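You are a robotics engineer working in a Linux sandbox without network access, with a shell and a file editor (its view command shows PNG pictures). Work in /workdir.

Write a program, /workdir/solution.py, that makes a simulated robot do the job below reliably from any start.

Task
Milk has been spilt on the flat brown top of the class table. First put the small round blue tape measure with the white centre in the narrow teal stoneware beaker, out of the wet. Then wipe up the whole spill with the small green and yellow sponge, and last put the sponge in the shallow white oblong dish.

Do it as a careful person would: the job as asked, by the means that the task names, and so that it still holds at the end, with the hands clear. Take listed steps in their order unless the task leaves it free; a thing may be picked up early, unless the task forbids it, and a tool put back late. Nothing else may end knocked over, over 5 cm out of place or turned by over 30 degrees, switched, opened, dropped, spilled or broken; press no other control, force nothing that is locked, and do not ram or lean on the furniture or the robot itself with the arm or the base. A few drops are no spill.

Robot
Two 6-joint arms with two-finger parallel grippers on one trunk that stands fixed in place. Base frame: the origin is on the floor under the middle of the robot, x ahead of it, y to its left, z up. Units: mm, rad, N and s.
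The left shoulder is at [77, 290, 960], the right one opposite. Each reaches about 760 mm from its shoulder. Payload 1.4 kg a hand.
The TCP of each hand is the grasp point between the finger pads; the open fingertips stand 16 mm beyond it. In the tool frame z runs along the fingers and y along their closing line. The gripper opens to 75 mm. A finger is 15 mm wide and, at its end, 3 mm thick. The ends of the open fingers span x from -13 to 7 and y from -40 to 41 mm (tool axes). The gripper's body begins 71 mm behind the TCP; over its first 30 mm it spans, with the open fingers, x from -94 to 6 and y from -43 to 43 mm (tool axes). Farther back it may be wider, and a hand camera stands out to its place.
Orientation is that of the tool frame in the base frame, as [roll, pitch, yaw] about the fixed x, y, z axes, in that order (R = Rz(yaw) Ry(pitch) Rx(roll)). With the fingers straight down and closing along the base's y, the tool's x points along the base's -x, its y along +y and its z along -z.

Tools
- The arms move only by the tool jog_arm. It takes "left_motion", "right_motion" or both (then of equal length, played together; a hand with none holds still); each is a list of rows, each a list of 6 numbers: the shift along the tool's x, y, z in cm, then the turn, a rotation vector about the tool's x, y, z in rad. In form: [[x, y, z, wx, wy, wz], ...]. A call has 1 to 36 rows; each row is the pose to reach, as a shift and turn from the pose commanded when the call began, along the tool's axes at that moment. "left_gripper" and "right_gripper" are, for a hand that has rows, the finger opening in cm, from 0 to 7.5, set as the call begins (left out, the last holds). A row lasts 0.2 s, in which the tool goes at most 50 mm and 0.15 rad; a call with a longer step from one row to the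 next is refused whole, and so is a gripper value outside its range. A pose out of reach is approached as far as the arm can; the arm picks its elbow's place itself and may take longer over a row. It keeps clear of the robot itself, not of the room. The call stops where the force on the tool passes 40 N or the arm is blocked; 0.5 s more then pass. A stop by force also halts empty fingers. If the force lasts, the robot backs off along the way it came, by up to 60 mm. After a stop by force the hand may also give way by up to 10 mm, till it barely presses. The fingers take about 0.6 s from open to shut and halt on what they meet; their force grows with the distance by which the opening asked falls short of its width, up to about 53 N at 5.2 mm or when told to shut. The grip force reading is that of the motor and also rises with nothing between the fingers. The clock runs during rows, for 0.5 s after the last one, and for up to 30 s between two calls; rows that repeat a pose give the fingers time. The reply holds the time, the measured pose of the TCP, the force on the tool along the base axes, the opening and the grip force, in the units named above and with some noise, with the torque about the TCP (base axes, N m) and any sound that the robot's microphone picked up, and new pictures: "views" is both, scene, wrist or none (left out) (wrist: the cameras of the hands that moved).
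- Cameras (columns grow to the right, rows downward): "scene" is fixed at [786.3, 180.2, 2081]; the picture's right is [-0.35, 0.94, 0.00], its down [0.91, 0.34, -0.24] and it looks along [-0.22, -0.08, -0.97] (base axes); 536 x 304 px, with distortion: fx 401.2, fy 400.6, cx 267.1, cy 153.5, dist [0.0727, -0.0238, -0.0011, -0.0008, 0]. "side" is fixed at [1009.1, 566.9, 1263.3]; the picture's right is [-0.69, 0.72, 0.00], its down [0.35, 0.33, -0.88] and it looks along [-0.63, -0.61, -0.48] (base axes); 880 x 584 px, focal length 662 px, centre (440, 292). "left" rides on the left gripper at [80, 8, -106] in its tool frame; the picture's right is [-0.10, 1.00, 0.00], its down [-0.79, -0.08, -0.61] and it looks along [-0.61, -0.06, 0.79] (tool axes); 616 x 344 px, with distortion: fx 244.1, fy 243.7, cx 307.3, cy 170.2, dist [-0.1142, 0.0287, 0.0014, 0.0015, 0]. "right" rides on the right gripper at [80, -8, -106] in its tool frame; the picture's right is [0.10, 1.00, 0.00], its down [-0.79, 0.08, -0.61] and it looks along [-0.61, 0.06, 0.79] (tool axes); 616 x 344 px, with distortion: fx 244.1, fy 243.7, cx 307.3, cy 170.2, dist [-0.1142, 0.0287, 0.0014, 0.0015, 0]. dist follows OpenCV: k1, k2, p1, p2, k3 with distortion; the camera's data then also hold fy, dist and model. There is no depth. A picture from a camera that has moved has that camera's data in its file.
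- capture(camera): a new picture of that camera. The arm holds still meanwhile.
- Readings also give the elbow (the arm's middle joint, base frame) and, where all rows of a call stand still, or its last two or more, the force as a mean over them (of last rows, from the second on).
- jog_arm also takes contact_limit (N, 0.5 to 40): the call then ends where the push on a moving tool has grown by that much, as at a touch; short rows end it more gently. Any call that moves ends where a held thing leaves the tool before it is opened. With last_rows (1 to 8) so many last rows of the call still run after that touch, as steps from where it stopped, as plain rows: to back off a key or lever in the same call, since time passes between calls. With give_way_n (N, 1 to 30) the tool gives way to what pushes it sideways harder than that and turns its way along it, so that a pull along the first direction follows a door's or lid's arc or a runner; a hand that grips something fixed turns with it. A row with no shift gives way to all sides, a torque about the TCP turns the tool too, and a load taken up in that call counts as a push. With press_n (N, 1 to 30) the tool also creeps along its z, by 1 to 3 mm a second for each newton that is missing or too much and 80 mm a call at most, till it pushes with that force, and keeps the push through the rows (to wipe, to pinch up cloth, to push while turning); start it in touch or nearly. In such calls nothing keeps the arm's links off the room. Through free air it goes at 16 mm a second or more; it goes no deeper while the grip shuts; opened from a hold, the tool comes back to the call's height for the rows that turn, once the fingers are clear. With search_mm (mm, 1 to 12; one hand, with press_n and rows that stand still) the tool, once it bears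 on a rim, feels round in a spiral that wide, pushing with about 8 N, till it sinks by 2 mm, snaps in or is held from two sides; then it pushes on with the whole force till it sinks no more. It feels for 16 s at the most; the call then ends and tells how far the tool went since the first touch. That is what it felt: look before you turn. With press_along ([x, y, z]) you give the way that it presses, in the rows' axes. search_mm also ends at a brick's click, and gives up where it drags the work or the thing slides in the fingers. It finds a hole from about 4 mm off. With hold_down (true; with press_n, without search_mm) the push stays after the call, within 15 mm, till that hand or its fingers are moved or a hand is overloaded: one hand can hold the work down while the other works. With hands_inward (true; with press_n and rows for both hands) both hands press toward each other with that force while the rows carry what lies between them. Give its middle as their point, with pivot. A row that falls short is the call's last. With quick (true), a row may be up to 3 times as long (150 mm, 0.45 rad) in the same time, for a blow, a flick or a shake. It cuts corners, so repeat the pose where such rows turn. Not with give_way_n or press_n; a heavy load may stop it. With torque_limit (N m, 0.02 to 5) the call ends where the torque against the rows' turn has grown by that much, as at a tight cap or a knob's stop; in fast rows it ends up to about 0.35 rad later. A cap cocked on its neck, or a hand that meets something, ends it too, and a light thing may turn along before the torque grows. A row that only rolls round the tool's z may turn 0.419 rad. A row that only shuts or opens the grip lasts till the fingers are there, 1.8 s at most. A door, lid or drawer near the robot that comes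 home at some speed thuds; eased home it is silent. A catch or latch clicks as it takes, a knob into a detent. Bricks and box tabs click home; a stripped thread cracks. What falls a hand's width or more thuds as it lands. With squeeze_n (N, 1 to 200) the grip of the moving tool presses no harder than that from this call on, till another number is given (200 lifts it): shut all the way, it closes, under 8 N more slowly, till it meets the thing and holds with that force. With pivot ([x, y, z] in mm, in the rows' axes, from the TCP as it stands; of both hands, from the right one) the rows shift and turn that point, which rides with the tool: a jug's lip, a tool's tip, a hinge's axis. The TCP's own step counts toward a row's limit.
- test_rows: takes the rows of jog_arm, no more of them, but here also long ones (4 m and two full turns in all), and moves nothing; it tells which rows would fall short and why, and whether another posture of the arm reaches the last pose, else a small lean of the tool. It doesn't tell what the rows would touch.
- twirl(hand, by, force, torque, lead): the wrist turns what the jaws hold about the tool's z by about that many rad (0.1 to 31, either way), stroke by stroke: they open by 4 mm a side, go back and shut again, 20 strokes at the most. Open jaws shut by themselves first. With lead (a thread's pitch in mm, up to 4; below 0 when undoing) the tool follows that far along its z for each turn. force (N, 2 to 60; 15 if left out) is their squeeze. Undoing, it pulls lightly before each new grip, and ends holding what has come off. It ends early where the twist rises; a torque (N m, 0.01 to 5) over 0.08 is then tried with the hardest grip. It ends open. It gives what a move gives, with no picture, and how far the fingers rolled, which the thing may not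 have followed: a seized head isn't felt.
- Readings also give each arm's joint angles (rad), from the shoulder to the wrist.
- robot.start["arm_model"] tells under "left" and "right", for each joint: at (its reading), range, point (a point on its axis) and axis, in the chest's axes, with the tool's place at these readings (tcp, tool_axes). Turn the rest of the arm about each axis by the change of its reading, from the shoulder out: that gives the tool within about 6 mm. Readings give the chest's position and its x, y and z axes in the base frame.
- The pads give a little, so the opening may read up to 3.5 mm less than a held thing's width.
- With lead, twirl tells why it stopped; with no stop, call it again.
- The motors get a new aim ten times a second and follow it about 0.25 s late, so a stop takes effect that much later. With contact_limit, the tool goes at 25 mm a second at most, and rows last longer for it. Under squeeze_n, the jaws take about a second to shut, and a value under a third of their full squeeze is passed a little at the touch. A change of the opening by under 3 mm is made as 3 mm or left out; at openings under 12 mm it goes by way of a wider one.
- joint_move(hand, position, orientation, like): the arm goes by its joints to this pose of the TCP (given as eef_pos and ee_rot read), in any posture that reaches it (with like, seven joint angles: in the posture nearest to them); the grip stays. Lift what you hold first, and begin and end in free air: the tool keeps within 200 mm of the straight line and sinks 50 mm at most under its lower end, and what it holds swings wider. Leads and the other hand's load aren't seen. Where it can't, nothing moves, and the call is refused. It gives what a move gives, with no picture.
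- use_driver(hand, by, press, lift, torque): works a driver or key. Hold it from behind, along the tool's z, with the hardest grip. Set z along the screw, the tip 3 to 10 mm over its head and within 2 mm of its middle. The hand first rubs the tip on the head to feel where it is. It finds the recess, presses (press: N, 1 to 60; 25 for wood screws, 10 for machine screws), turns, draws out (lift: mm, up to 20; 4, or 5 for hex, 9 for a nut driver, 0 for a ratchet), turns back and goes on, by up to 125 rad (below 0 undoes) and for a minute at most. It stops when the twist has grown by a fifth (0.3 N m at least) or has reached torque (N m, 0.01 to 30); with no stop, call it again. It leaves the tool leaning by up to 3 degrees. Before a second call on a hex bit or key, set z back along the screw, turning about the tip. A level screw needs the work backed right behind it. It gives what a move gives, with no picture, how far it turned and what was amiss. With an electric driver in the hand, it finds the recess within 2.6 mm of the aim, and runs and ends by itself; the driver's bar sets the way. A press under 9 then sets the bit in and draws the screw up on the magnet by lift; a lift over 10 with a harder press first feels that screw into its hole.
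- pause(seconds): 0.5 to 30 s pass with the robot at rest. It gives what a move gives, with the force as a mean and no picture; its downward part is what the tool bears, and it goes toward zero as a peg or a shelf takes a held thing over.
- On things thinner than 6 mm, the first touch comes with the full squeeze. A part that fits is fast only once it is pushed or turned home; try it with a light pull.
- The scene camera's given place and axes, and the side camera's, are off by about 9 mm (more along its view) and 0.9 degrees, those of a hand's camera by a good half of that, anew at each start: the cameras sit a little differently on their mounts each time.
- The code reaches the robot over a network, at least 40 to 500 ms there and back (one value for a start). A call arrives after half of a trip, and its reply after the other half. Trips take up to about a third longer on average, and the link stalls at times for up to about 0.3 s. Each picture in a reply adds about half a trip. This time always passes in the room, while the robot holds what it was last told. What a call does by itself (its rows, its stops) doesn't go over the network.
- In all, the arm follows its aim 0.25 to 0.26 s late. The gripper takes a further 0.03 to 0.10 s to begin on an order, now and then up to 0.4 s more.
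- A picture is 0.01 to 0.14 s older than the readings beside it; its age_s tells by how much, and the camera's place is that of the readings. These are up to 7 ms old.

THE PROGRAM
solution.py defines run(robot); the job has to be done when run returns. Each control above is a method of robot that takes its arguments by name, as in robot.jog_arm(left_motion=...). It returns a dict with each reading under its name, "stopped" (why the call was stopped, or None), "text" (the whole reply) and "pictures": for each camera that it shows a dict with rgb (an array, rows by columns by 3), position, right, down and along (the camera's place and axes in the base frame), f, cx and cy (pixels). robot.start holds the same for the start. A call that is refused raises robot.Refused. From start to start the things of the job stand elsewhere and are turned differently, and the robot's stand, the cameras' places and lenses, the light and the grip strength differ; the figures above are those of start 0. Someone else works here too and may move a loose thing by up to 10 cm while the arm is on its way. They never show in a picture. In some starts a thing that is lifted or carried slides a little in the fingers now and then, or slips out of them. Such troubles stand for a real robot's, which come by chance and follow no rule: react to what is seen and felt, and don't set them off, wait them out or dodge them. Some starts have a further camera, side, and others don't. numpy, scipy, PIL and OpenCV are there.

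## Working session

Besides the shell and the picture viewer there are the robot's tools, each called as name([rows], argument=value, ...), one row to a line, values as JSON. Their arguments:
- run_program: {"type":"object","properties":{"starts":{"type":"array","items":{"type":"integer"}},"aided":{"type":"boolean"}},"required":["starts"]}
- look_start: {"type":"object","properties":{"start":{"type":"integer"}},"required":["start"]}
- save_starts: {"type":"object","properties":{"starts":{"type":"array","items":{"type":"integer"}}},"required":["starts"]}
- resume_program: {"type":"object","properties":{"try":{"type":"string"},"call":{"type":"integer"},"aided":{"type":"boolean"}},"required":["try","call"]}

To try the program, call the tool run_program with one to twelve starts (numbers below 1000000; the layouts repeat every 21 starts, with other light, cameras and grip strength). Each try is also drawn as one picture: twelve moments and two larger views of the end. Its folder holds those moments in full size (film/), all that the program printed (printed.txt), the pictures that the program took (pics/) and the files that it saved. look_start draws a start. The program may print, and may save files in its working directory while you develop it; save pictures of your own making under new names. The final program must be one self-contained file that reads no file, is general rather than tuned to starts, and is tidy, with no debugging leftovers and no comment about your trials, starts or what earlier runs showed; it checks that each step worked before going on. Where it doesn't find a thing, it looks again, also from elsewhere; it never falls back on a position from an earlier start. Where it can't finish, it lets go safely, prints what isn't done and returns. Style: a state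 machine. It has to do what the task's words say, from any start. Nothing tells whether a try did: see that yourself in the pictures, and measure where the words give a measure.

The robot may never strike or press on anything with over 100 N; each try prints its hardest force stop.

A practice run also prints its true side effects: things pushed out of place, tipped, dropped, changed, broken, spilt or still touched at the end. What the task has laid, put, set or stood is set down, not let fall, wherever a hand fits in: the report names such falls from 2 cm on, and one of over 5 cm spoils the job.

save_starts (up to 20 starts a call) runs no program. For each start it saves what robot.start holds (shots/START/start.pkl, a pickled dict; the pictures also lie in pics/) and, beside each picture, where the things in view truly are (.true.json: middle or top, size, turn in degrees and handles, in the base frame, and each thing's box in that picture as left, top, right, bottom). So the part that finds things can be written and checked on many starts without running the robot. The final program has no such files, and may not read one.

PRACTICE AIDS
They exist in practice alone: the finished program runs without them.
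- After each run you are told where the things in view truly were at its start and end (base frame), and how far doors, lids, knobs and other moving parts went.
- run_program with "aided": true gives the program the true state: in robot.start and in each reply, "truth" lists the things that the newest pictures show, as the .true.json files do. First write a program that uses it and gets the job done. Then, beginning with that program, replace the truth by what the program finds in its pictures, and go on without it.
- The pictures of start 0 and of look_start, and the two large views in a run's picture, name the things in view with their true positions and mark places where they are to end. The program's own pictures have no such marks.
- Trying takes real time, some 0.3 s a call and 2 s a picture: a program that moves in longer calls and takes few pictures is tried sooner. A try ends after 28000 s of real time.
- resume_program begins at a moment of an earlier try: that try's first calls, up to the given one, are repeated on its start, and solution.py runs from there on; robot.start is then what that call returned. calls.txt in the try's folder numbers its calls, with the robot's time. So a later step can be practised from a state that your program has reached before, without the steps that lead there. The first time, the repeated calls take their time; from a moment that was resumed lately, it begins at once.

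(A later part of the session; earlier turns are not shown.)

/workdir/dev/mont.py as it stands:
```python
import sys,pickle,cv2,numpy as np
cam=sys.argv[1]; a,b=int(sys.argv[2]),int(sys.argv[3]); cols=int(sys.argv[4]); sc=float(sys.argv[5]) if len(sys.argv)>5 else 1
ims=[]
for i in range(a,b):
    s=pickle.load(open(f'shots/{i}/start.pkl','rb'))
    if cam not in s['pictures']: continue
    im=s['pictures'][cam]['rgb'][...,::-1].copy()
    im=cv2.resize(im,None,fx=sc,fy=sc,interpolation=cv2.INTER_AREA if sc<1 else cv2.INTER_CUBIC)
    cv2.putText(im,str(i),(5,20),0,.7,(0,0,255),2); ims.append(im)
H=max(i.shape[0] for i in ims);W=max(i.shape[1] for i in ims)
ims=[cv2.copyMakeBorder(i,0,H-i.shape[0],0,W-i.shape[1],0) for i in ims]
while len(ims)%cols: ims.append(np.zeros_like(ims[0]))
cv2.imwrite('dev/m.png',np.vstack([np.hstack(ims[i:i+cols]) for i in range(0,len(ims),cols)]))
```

View /workdir/dev/m1.png

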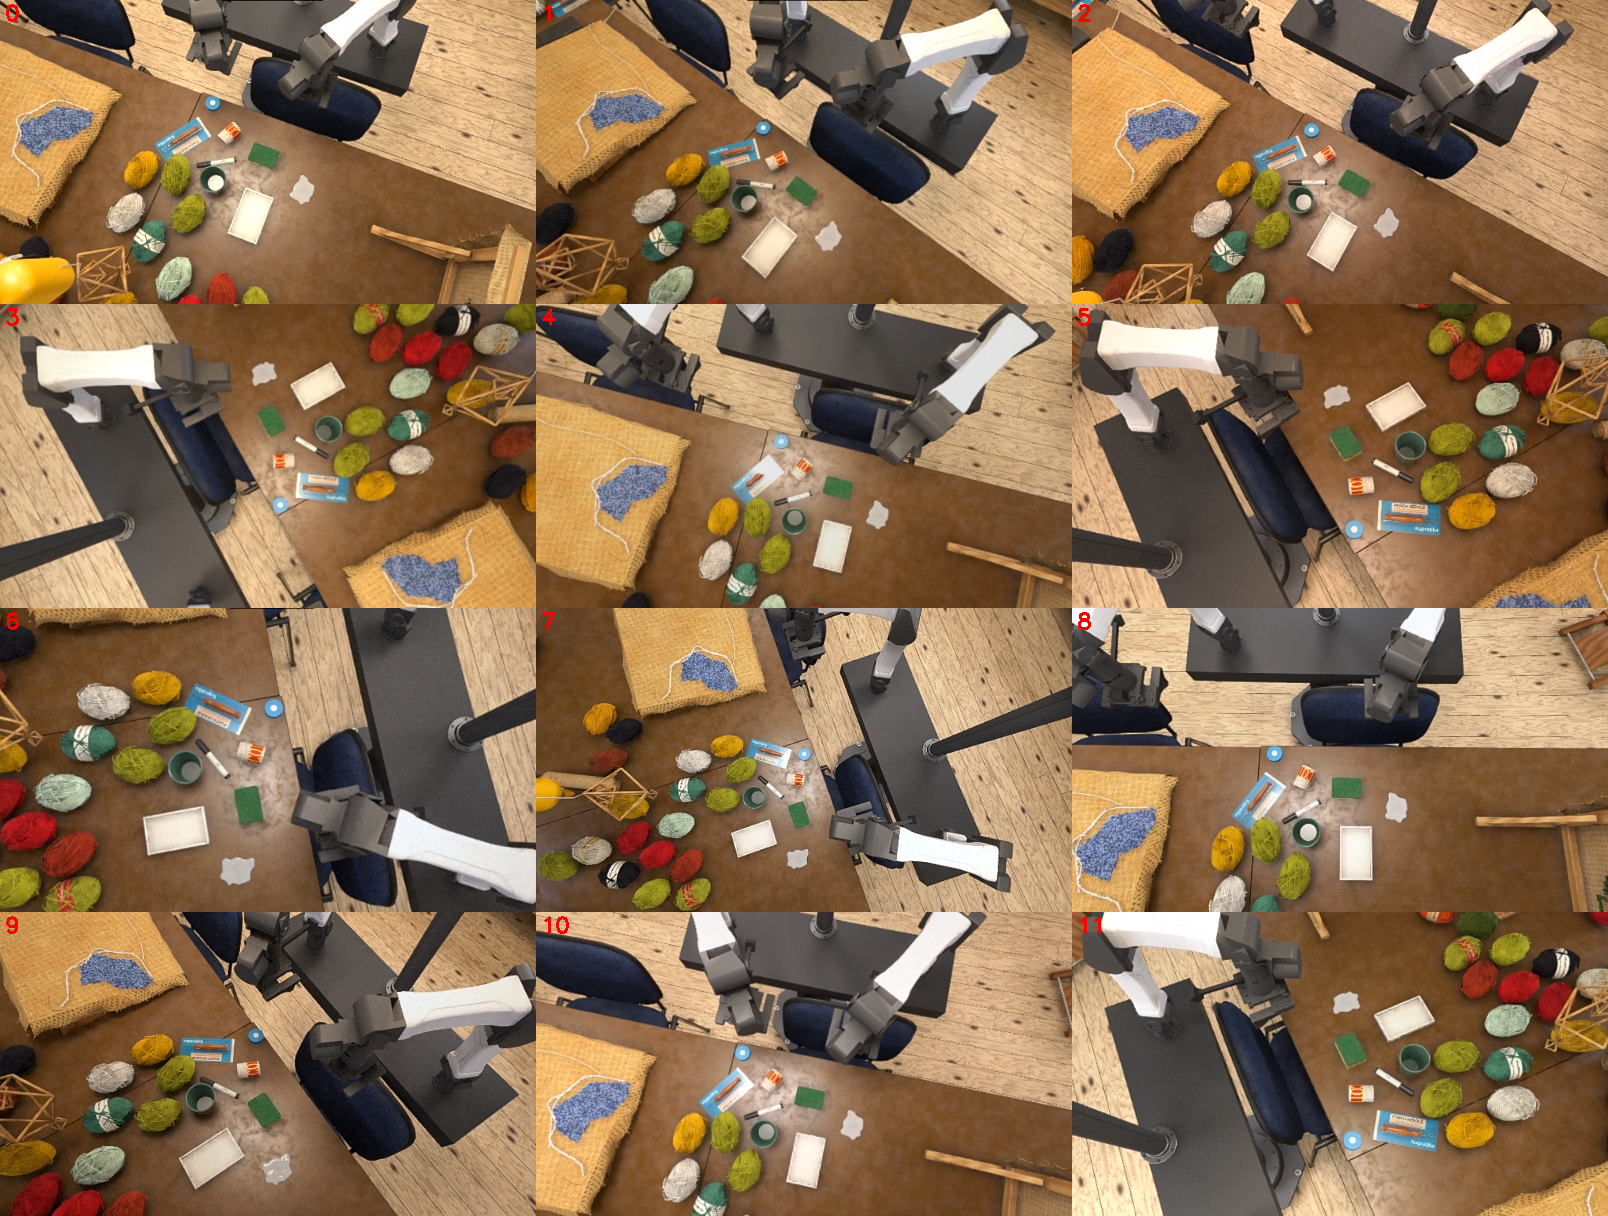

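View /workdir/dev/m2.png

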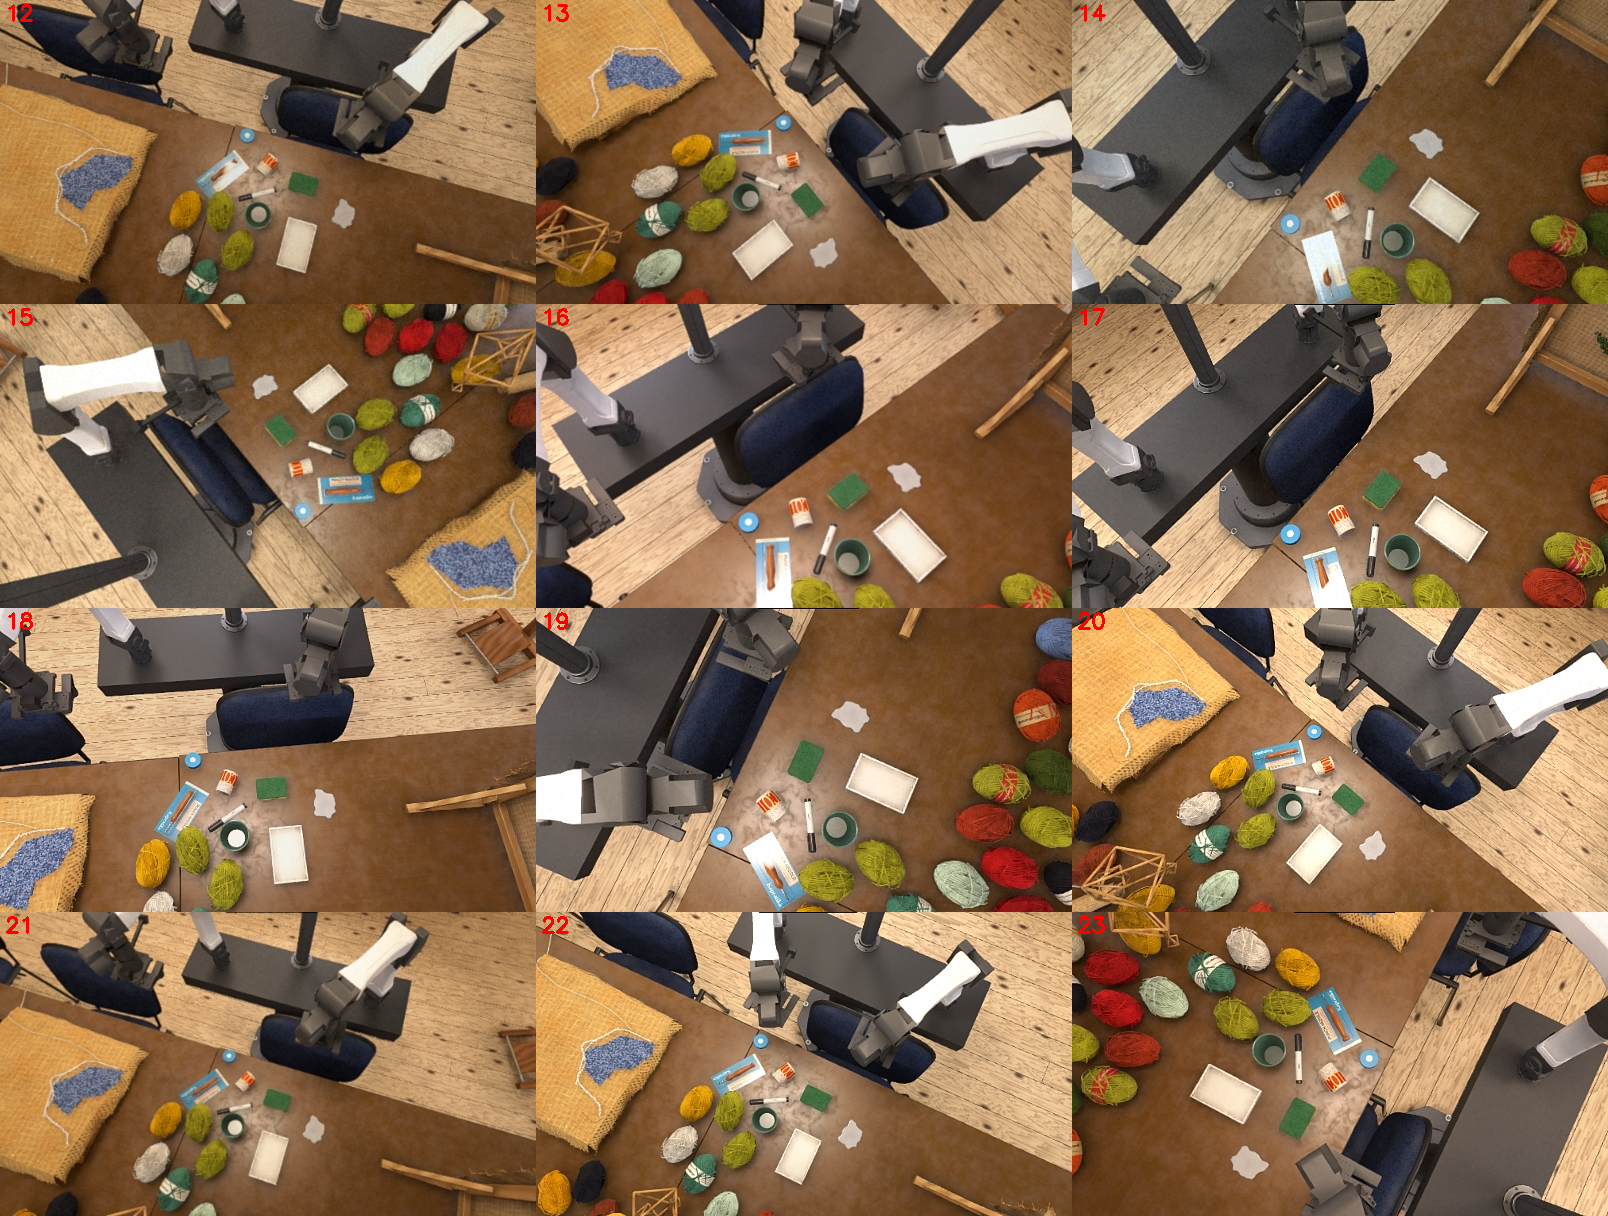

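```bash
cd /workdir; python3 dev/mont.py side 0 12 3 0.6; cp dev/m.png dev/m1.png; python3 dev/mont.py right 0 9 3 0.85; cp dev/m.png dev/m2.png
python3 - <<'E'
import pickle,json,glob
for i in range(40):
    s=pickle.load(open(f'shots/{i}/start.pkl','rb'))
    p=s['pictures']
    print(i,s['left_eef_pos'],s['left_ee_rot'],s['right_eef_pos'],s['right_ee_rot'],p['side']['position'],p['side']['f'],p['side']['rgb'].shape,p['left']['f'],p['right']['f'],p['left']['rgb'].shape,p['scene']['rgb'].shape)
E
```

```text
0 [304.2, 137.3, 1016.2] [-3.138, 0.003, 3.14] [304.5, -133.2, 1016.1] [3.131, -0.001, -3.14] [1009.1  566.9 1263.3] 662.0 (584, 880, 3) 244.1 244.1 (344, 616, 3) (304, 536, 3)
1 [252.9, 100.0, 1015.9] [-3.135, -0.003, 3.138] [306.9, -134.4, 1016.5] [-3.14, 0.01, -3.138] [1008.6  562.3 1258.2] 655.4 (584, 880, 3) 244.1 244.1 (344, 616, 3) (304, 536, 3)
2 [297.4, 152.0, 1016.3] [3.14, 0.005, 3.14] [272.5, -448.6, 1013.6] [-3.131, 0.0, 3.141] [  96.3  615.5 1289.4] 802.3 (584, 880, 3) 244.1 244.1 (344, 616, 3) (304, 536, 3)
3 [293.2, 158.8, 1017.2] [-3.128, 0.01, 3.14] [270.4, -450.2, 1014.1] [-3.129, -0.002, 3.14] [1289.8  183.1 1117.1] 659.6 (584, 880, 3) 244.1 244.1 (344, 616, 3) (304, 536, 3)
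4 [298.6, 145.7, 1016.7] [-3.133, -0.001, 3.136] [272.8, -448.6, 1014.3] [-3.129, 0.0, 3.141] [1317.9 -216.8 1180.9] 766.8 (584, 880, 3) 244.1 244.1 (344, 616, 3) (304, 536, 3)
5 [304.0, 135.3, 1016.3] [-3.133, -0.003, 3.14] [273.0, -448.5, 1012.6] [-3.131, 0.001, 3.138] [-111.5  966.7 1166.2] 802.3 (584, 880, 3) 244.1 244.1 (344, 616, 3) (304, 536, 3)
6 [298.0, 147.7, 1016.1] [-3.133, 0.0, 3.138] [271.0, -450.4, 1014.1] [-3.126, 0.0, 3.136] [1192.6  311.6 1246. ] 648.6 (584, 880, 3) 244.1 244.1 (344, 616, 3) (304, 536, 3)
7 [303.1, 141.9, 1016.2] [3.14, 0.005, 3.138] [272.4, -447.8, 1014.4] [-3.129, 0.002, 3.138] [ 1191.3 -1059.8  1284.5] 802.3 (584, 880, 3) 244.1 244.1 (344, 616, 3) (304, 536, 3)
8 [291.5, 163.8, 1016.1] [3.14, 0.005, 3.14] [271.5, -447.9, 1014.3] [-3.132, -0.002, 3.14] [-121.3  955.  1209.5] 802.3 (584, 880, 3) 244.1 244.1 (344, 616, 3) (304, 536, 3)
9 [299.6, 148.5, 1015.8] [3.14, 0.005, 3.14] [303.6, -137.6, 1016.5] [3.128, 0.005, 3.141] [1286.4   77.1 1079. ] 649.0 (584, 880, 3) 244.1 244.1 (344, 616, 3) (304, 536, 3)
10 [303.0, 138.4, 1016.3] [-3.133, 0.002, 3.14] [303.9, -137.7, 1015.7] [-3.14, 0.002, -3.138] [ 390.9  801.1 1198. ] 802.3 (584, 880, 3) 244.1 244.1 (344, 616, 3) (304, 536, 3)
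11 [291.8, 164.0, 1015.7] [3.138, 0.005, 3.138] [271.5, -448.4, 1013.4] [-3.131, 0.001, 3.138] [  98.6  660.8 1200.5] 802.3 (584, 880, 3) 244.1 244.1 (344, 616, 3) (304, 536, 3)
12 [306.1, 136.1, 1016.4] [3.14, 0.007, 3.139] [271.6, -448.5, 1012.8] [-3.129, -0.001, 3.138] [1208.   294.  1230.5] 648.0 (584, 880, 3) 244.1 244.1 (344, 616, 3) (304, 536, 3)
13 [296.9, 151.4, 1016.4] [-3.133, 0.0, 3.14] [298.4, -143.5, 1015.7] [-3.14, -0.014, -3.14] [1270.8  114.3 1159.8] 652.8 (584, 880, 3) 244.1 244.1 (344, 616, 3) (304, 536, 3)
14 [251.2, 104.7, 1016.4] [-3.133, -0.002, 3.142] [271.8, -449.4, 1012.9] [-3.131, 0.0, 3.14] [1218.9 -537.2 1156.9] 779.1 (584, 880, 3) 244.1 244.1 (344, 616, 3) (304, 536, 3)
15 [284.7, 173.1, 1016.3] [-3.129, 0.005, 3.14] [271.9, -449.9, 1014.4] [-3.128, 0.002, 3.136] [1192.1  279.3 1289.2] 661.9 (584, 880, 3) 244.1 244.1 (344, 616, 3) (304, 536, 3)
16 [250.9, 107.1, 1015.5] [-3.136, 0.0, 3.14] [269.5, -448.7, 1010.3] [-3.134, -0.006, 3.14] [1293.   97. 1208.] 684.6 (584, 880, 3) 244.1 244.1 (344, 616, 3) (304, 536, 3)
17 [295.8, 156.5, 1016.2] [-3.142, 0.009, 3.14] [270.8, -448.7, 1015.1] [-3.129, -0.002, 3.138] [1098.9  443.7 1244.1] 629.1 (584, 880, 3) 244.1 244.1 (344, 616, 3) (304, 536, 3)
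18 [281.2, 177.5, 1015.9] [-3.131, -0.001, 3.136] [272.3, -449.4, 1013.6] [-3.131, 0.0, 3.138] [-377.7 -998.5 1181.9] 802.3 (584, 880, 3) 244.1 244.1 (344, 616, 3) (304, 536, 3)
19 [298.8, 145.0, 1016.4] [-3.132, 0.0, 3.136] [287.6, -166.7, 1015.5] [3.137, -0.005, -3.14] [1278.9   29.2 1129.2] 651.6 (584, 880, 3) 244.1 244.1 (344, 616, 3) (304, 536, 3)
20 [282.0, 178.4, 1015.6] [3.14, 0.002, 3.137] [303.3, -136.3, 1015.7] [-3.131, -0.009, -3.135] [1234.5  -53.1 1272.4] 716.4 (584, 880, 3) 244.1 244.1 (344, 616, 3) (304, 536, 3)
21 [305.1, 135.5, 1016.4] [-3.14, 0.005, 3.138] [271.7, -448.1, 1012.0] [-3.13, -0.002, 3.14] [1310.9  -32.2 1215. ] 717.5 (584, 880, 3) 244.1 244.1 (344, 616, 3) (304, 536, 3)
22 [293.1, 157.9, 1016.0] [-3.136, -0.002, 3.138] [301.1, -143.5, 1016.5] [3.131, 0.005, -3.138] [1241.8  -97.3 1256.9] 726.5 (584, 880, 3) 244.1 244.1 (344, 616, 3) (304, 536, 3)
23 [301.8, 143.0, 1016.2] [3.138, 0.005, 3.138] [272.2, -447.8, 1013.8] [-3.131, 0.0, 3.142] [1021.4 -750.6 1211.4] 775.0 (584, 880, 3) 244.1 244.1 (344, 616, 3) (304, 536, 3)
24 [297.6, 151.0, 1017.6] [-3.127, 0.01, 3.14] [270.7, -450.3, 1014.0] [-3.131, -0.002, 3.14] [ 960.7  540.4 1305.9] 639.4 (584, 880, 3) 244.1 244.1 (344, 616, 3) (304, 536, 3)
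25 [299.3, 144.6, 1016.4] [-3.138, 0.0, 3.136] [256.1, -95.7, 1016.2] [3.14, 0.005, -3.14] [1182.5 -342.9 1182.7] 802.3 (584, 880, 3) 244.1 244.1 (344, 616, 3) (304, 536, 3)
26 [253.1, 100.0, 1016.0] [-3.135, -0.003, 3.138] [303.7, -136.4, 1015.9] [3.134, -0.002, -3.138] [1608.5  189.2 1208.4] 802.3 (584, 880, 3) 244.1 244.1 (344, 616, 3) (304, 536, 3)
27 [300.6, 142.8, 1016.3] [-3.133, 0.0, 3.138] [270.7, -449.8, 1013.1] [-3.128, -0.002, 3.136] [1345.9  -92.8 1086.3] 723.0 (584, 880, 3) 244.1 244.1 (344, 616, 3) (304, 536, 3)
28 [303.8, 140.1, 1016.3] [3.14, 0.005, 3.138] [272.7, -447.9, 1014.1] [-3.131, 0.0, 3.138] [ 993.4 -770.2 1233.1] 777.9 (584, 880, 3) 244.1 244.1 (344, 616, 3) (304, 536, 3)
29 [281.1, 181.0, 1015.9] [3.14, 0.004, 3.138] [271.7, -448.4, 1014.1] [-3.131, -0.002, 3.14] [ 962.1  579.1 1222.2] 628.8 (584, 880, 3) 244.1 244.1 (344, 616, 3) (304, 536, 3)
30 [287.6, 166.8, 1016.3] [-3.134, 0.0, 3.138] [252.4, -103.2, 1017.1] [3.126, 0.005, -3.141] [1211.2  265.6 1229.9] 645.3 (584, 880, 3) 244.1 244.1 (344, 616, 3) (304, 536, 3)
31 [306.2, 136.0, 1016.1] [3.14, 0.008, 3.14] [270.6, -450.6, 1013.0] [-3.128, -0.002, 3.137] [ 138.8  661.5 1242.6] 802.3 (584, 880, 3) 244.1 244.1 (344, 616, 3) (304, 536, 3)
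32 [294.1, 155.2, 1016.4] [-3.133, 0.0, 3.14] [271.9, -449.1, 1013.2] [-3.131, 0.002, 3.138] [1055.6 -733.9 1190.8] 767.1 (584, 880, 3) 244.1 244.1 (344, 616, 3) (304, 536, 3)
33 [255.0, 99.9, 1015.8] [3.14, 0.005, 3.138] [271.7, -448.8, 1013.1] [-3.129, -0.002, 3.138] [1063.8  488.4 1230.4] 624.6 (584, 880, 3) 244.1 244.1 (344, 616, 3) (304, 536, 3)
34 [287.6, 168.3, 1016.1] [-3.133, 0.0, 3.139] [270.9, -450.3, 1013.7] [-3.127, -0.002, 3.136] [ 753.3  663.8 1278.4] 677.2 (584, 880, 3) 244.1 244.1 (344, 616, 3) (304, 536, 3)
35 [298.2, 152.8, 1016.5] [-3.14, 0.011, -3.142] [270.2, -448.3, 1012.8] [-3.133, -0.004, 3.14] [1063.3 -716.6 1204.6] 769.9 (584, 880, 3) 244.1 244.1 (344, 616, 3) (304, 536, 3)
36 [253.6, 98.3, 1016.6] [-3.129, 0.0, 3.14] [271.9, -449.1, 1013.7] [-3.133, 0.002, 3.136] [-106.6 -724.2 1255.2] 802.3 (584, 880, 3) 244.1 244.1 (344, 616, 3) (304, 536, 3)
37 [252.1, 108.7, 1015.5] [3.138, 0.005, 3.142] [269.6, -449.1, 1010.5] [-3.133, -0.005, 3.14] [1318.1   69.6 1136.9] 684.3 (584, 880, 3) 244.1 244.1 (344, 616, 3) (304, 536, 3)
38 [284.0, 178.0, 1016.1] [3.138, 0.009, 3.14] [271.5, -448.1, 1015.3] [-3.135, 0.002, 3.138] [1198.1  253.  1303.7] 662.6 (584, 880, 3) 244.1 244.1 (344, 616, 3) (304, 536, 3)
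39 [286.2, 169.3, 1015.9] [-3.133, -0.002, 3.136] [272.2, -449.1, 1014.4] [-3.131, 0.002, 3.138] [1061.7  470.9 1268.7] 631.3 (584, 880, 3) 244.1 244.1 (344, 616, 3) (304, 536, 3)
```

View /workdir/dev/m1.png

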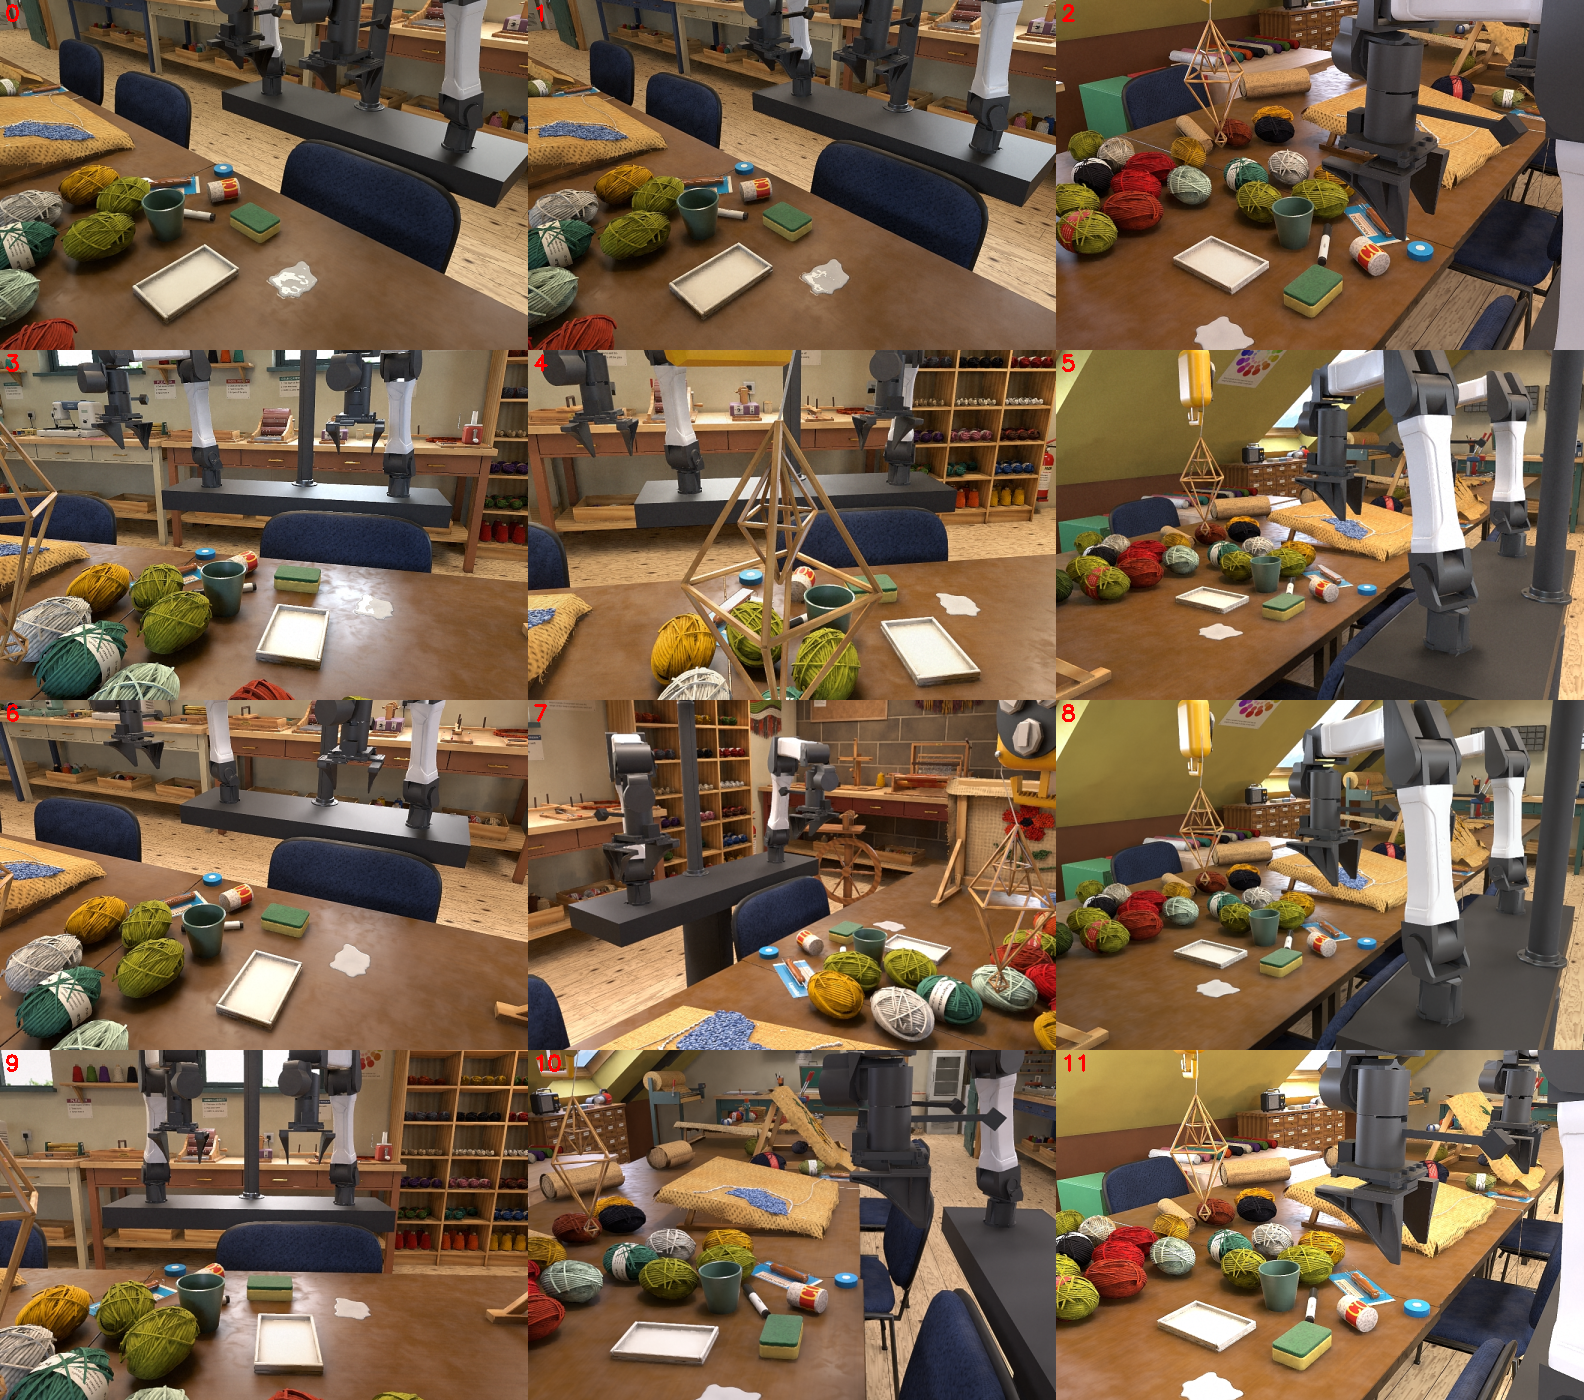

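View /workdir/dev/m2.png

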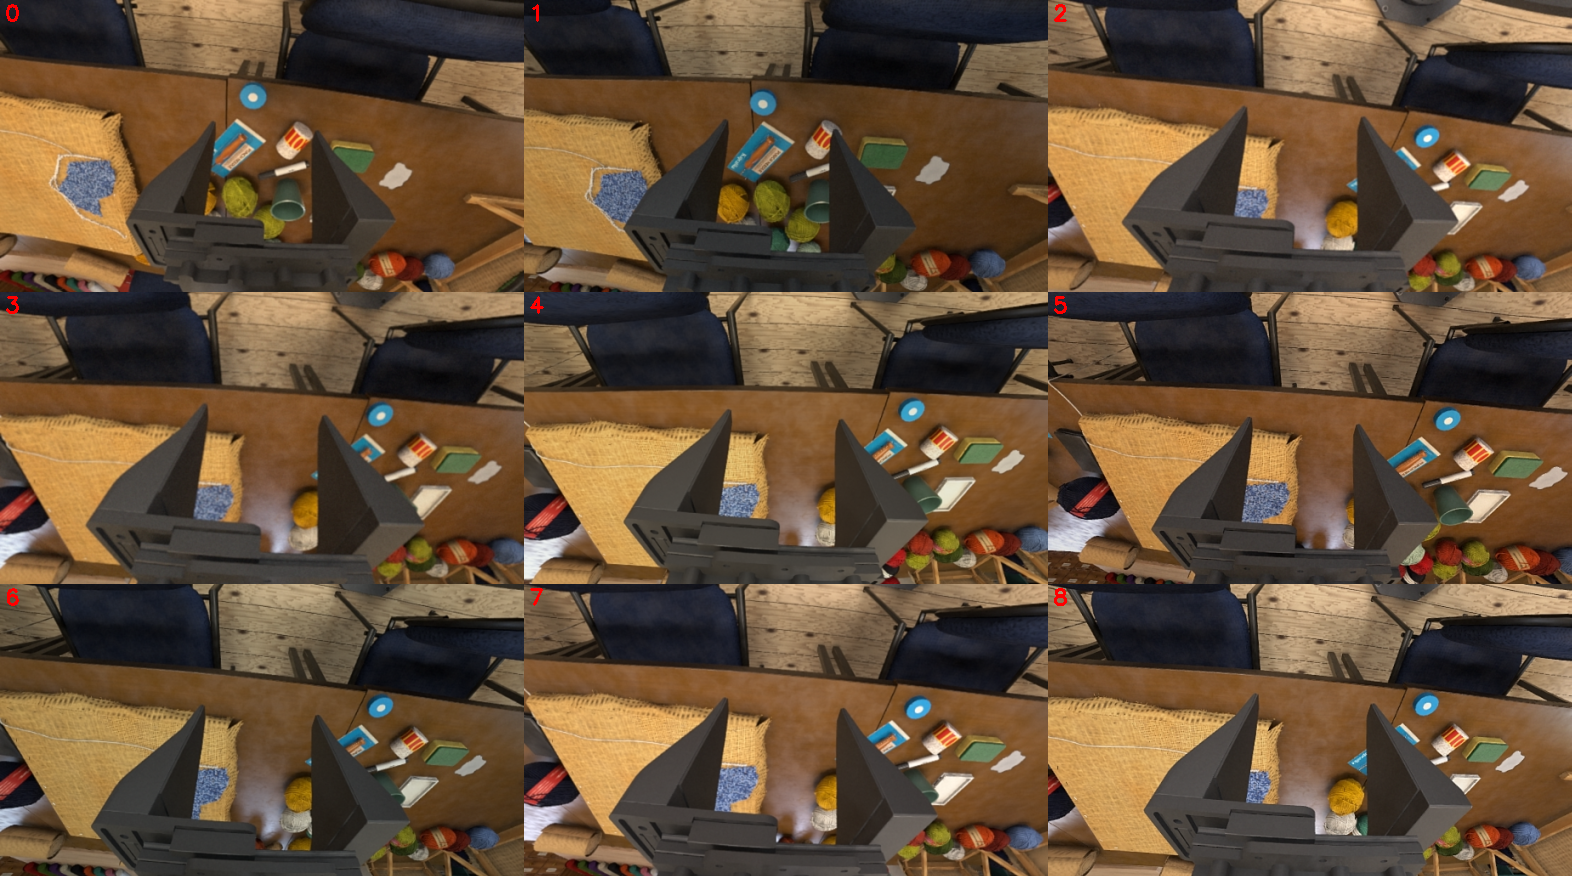

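```bash
cd /workdir; cat > dev/common.py <<'E'
import pickle,json,glob,numpy as np,cv2
from scipy.spatial.transform import Rotation as Ro
np.set_printoptions(precision=2,suppress=True,linewidth=160)
def load(i): return pickle.load(open(f'/workdir/shots/{i}/start.pkl','rb'))
def truth(i,cam): return {t['name']:t for t in json.load(open(f'/workdir/shots/{i}/pics/000_{cam}.true.json'))['things']}
def K(p): return np.array([[p['f'],0,p['cx']],[0,p.get('fy',p['f']),p['cy']],[0,0,1.]])
def D(p): return np.array(p.get('dist',[0,0,0,0,0]),float)
def Rc(p): return np.array([p['right'],p['down'],p['along']],float).T
def proj(p,X):
    X=(np.atleast_2d(X)-np.array(p['position']))@Rc(p)
    return cv2.projectPoints(X.astype(float),np.zeros(3),np.zeros(3),K(p),D(p))[0][:,0]
def back(p,uv,z):
    n=cv2.undistortPoints(np.array(uv,float).reshape(-1,1,2),K(p),D(p))[:,0]
    d=np.c_[n,np.ones(len(n))]@Rc(p).T; o=np.array(p['position'])
    return o+d*((z-o[2])/d[:,2])[:,None]
E
cat > dev/a1.py <<'E'
from common import *
for i in range(0,16):
    s=load(i); out=f'{i:2d}'
    for h in ('left','right'):
        p=s['pictures'][h]; R=Ro.from_euler('xyz',s[h+'_ee_rot']).as_matrix()
        out+=f" {h[0]} {R.T@(p['position']-np.array(s[h+'_eef_pos']))} {R.T@p['along']}"
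    print(out)
for i in range(0,16):
    s=load(i); out=f'{i:2d}'
    for c in ('scene','left','right'):
        p=s['pictures'][c];T=truth(i,c); out+=' | '+c[0]
        for n in ('tape measure','sponge'):
            if n in T:
                b=T[n]['box']; uv=[(b[0]+b[2])/2,(b[1]+b[3])/2]
                out+=' '+str(np.round(back(p,uv,T[n]['centre'][2])[0]-T[n]['centre'])[:2])
    print(out)
ims=[]
for i,box in ((0,(330,0,700,200)),(2,(400,0,800,400)),(11,(400,20,800,400)),(9,(220,60,620,260))):
    im=load(i)['pictures']['side']['rgb'][box[1]:box[3],box[0]:box[2],::-1]
    im=(255*(im/255.)**.6).astype(np.uint8)
    im=cv2.resize(im,(800,int(800*im.shape[0]/im.shape[1])),interpolation=cv2.INTER_CUBIC); ims.append(im)
a=np.vstack([ims[0],ims[1]]);b=np.vstack([ims[3],ims[2]]);H=min(len(a),len(b))
cv2.imwrite('/workdir/dev/m.png',np.hstack([a[:H],b[:H]]))
E
cd dev; python3 a1.py
```

```text
 0 l [  78.99    7.59 -106.77] [-0.61 -0.06  0.79] r [  78.62   -8.34 -107.02] [-0.61  0.06  0.79]
 1 l [  79.75    8.51 -106.82] [-0.61 -0.06  0.79] r [  79.66   -6.78 -106.89] [-0.61  0.06  0.79]
 2 l [  80.08    7.64 -106.49] [-0.61 -0.06  0.79] r [  80.     -7.58 -107.03] [-0.61  0.06  0.79]
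 3 l [  79.15    7.92 -106.81] [-0.61 -0.06  0.79] r [  79.1    -8.37 -106.75] [-0.61  0.06  0.79]
 4 l [  79.46    8.44 -106.5 ] [-0.61 -0.06  0.79] r [  79.5    -7.49 -106.81] [-0.61  0.06  0.79]
 5 l [  79.93    7.36 -106.73] [-0.61 -0.06  0.79] r [  80.57   -7.82 -107.  ] [-0.61  0.06  0.79]
 6 l [  79.73    7.49 -106.97] [-0.61 -0.06  0.79] r [  79.97   -8.12 -107.09] [-0.61  0.06  0.79]
 7 l [  79.6     8.18 -106.29] [-0.61 -0.06  0.79] r [  78.96   -7.53 -106.97] [-0.61  0.06  0.79]
 8 l [  79.48    7.44 -106.49] [-0.61 -0.06  0.79] r [  80.     -8.45 -106.66] [-0.61  0.06  0.79]
 9 l [  79.28    8.04 -106.89] [-0.61 -0.06  0.79] r [  79.06   -7.6  -106.61] [-0.61  0.06  0.79]
10 l [  80.1     7.76 -106.53] [-0.61 -0.06  0.79] r [  79.71   -7.08 -107.05] [-0.61  0.06  0.79]
11 l [  79.29    6.9  -106.77] [-0.61 -0.06  0.79] r [  79.77   -8.72 -106.99] [-0.61  0.06  0.79]
12 l [  78.88    7.86 -106.64] [-0.61 -0.06  0.79] r [  79.08   -8.03 -106.93] [-0.61  0.06  0.79]
13 l [  79.11    7.66 -106.47] [-0.61 -0.06  0.79] r [  79.12   -8.15 -106.79] [-0.61  0.06  0.79]
14 l [  79.51    8.62 -106.72] [-0.61 -0.06  0.79] r [  80.09   -7.45 -106.33] [-0.61  0.06  0.79]
15 l [  79.29    8.43 -106.41] [-0.61 -0.06  0.79] r [  78.85   -7.4  -106.97] [-0.61  0.06  0.79]
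 0 | s [-14. -12.] [-14. -10.] | l [  9. -19.] [ 20. -16.] | r [ 1. 28.] [15. 42.]
 1 | s [2. 0.] [7. 3.] | l [14. 34.] [32. 26.] | r [ 9. 27.] [ 3. 48.]
 2 | s [-13.   5.] [-14.   3.] | l [  0. -20.] [-1. -6.] | r [ 10. -11.] [23. -7.]
 3 | s [-11.   8.] [-3. 10.] | l [ 36. -39.] [ 42. -16.] | r [-8.  3.] [-16.  12.]
 4 | s [-16.  -1.] [-14.  -2.] | l [-21.  -4.] [-9. -6.] | r [-23. -10.] [-46. -15.]
 5 | s [19. -5.] [18. -3.] | l [-33.  -7.] [-19. -11.] | r [-2. 26.] [ 0. 61.]
 6 | s [ 8. 25.] [ 7. 21.] | l [ -7. -15.] [  5. -15.] | r [-7. -7.] [ -8. -21.]
 7 | s [5. 8.] [2. 8.] | l [17.  4.] [12.  6.] | r [-18.   7.] [-23.   8.]
 8 | s [-4. -9.] [ -5. -11.] | l [ -0. -18.] [ 7. -6.] | r [-10. -22.] [-16. -43.]
 9 | s [-3.  5.] [2. 5.] | l [5. 8.] [5. 6.] | r [27. 22.] [56. 46.]
10 | s [ 4. -3.] [ 0. -2.] | l [ 21. -14.] [18. -5.] | r [-18.   5.] [-18.  21.]
11 | s [20. 12.] [24.  8.] | l [-5. 17.] [-6. 14.] | r [-3.  9.] [ 1. 17.]
12 | s [-2. -1.] [0. 2.] | l [  4. -17.] [ 17. -18.] | r [  7. -14.] [ 19. -18.]
13 | s [7. 4.] [12.  5.] | l [-16.  -8.] [  9. -18.] | r [-13. -23.] [-23. -19.]
14 | s [-16.   3.] [-18.   3.] | l [ 15. -56.] [ 27. -42.] | r [21. -4.] [40.  3.]
15 | s [ 7. -3.] [ 9. -1.] | l [ 12. -12.] [30.  5.] | r [-11.  36.] [-6. 93.]
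```

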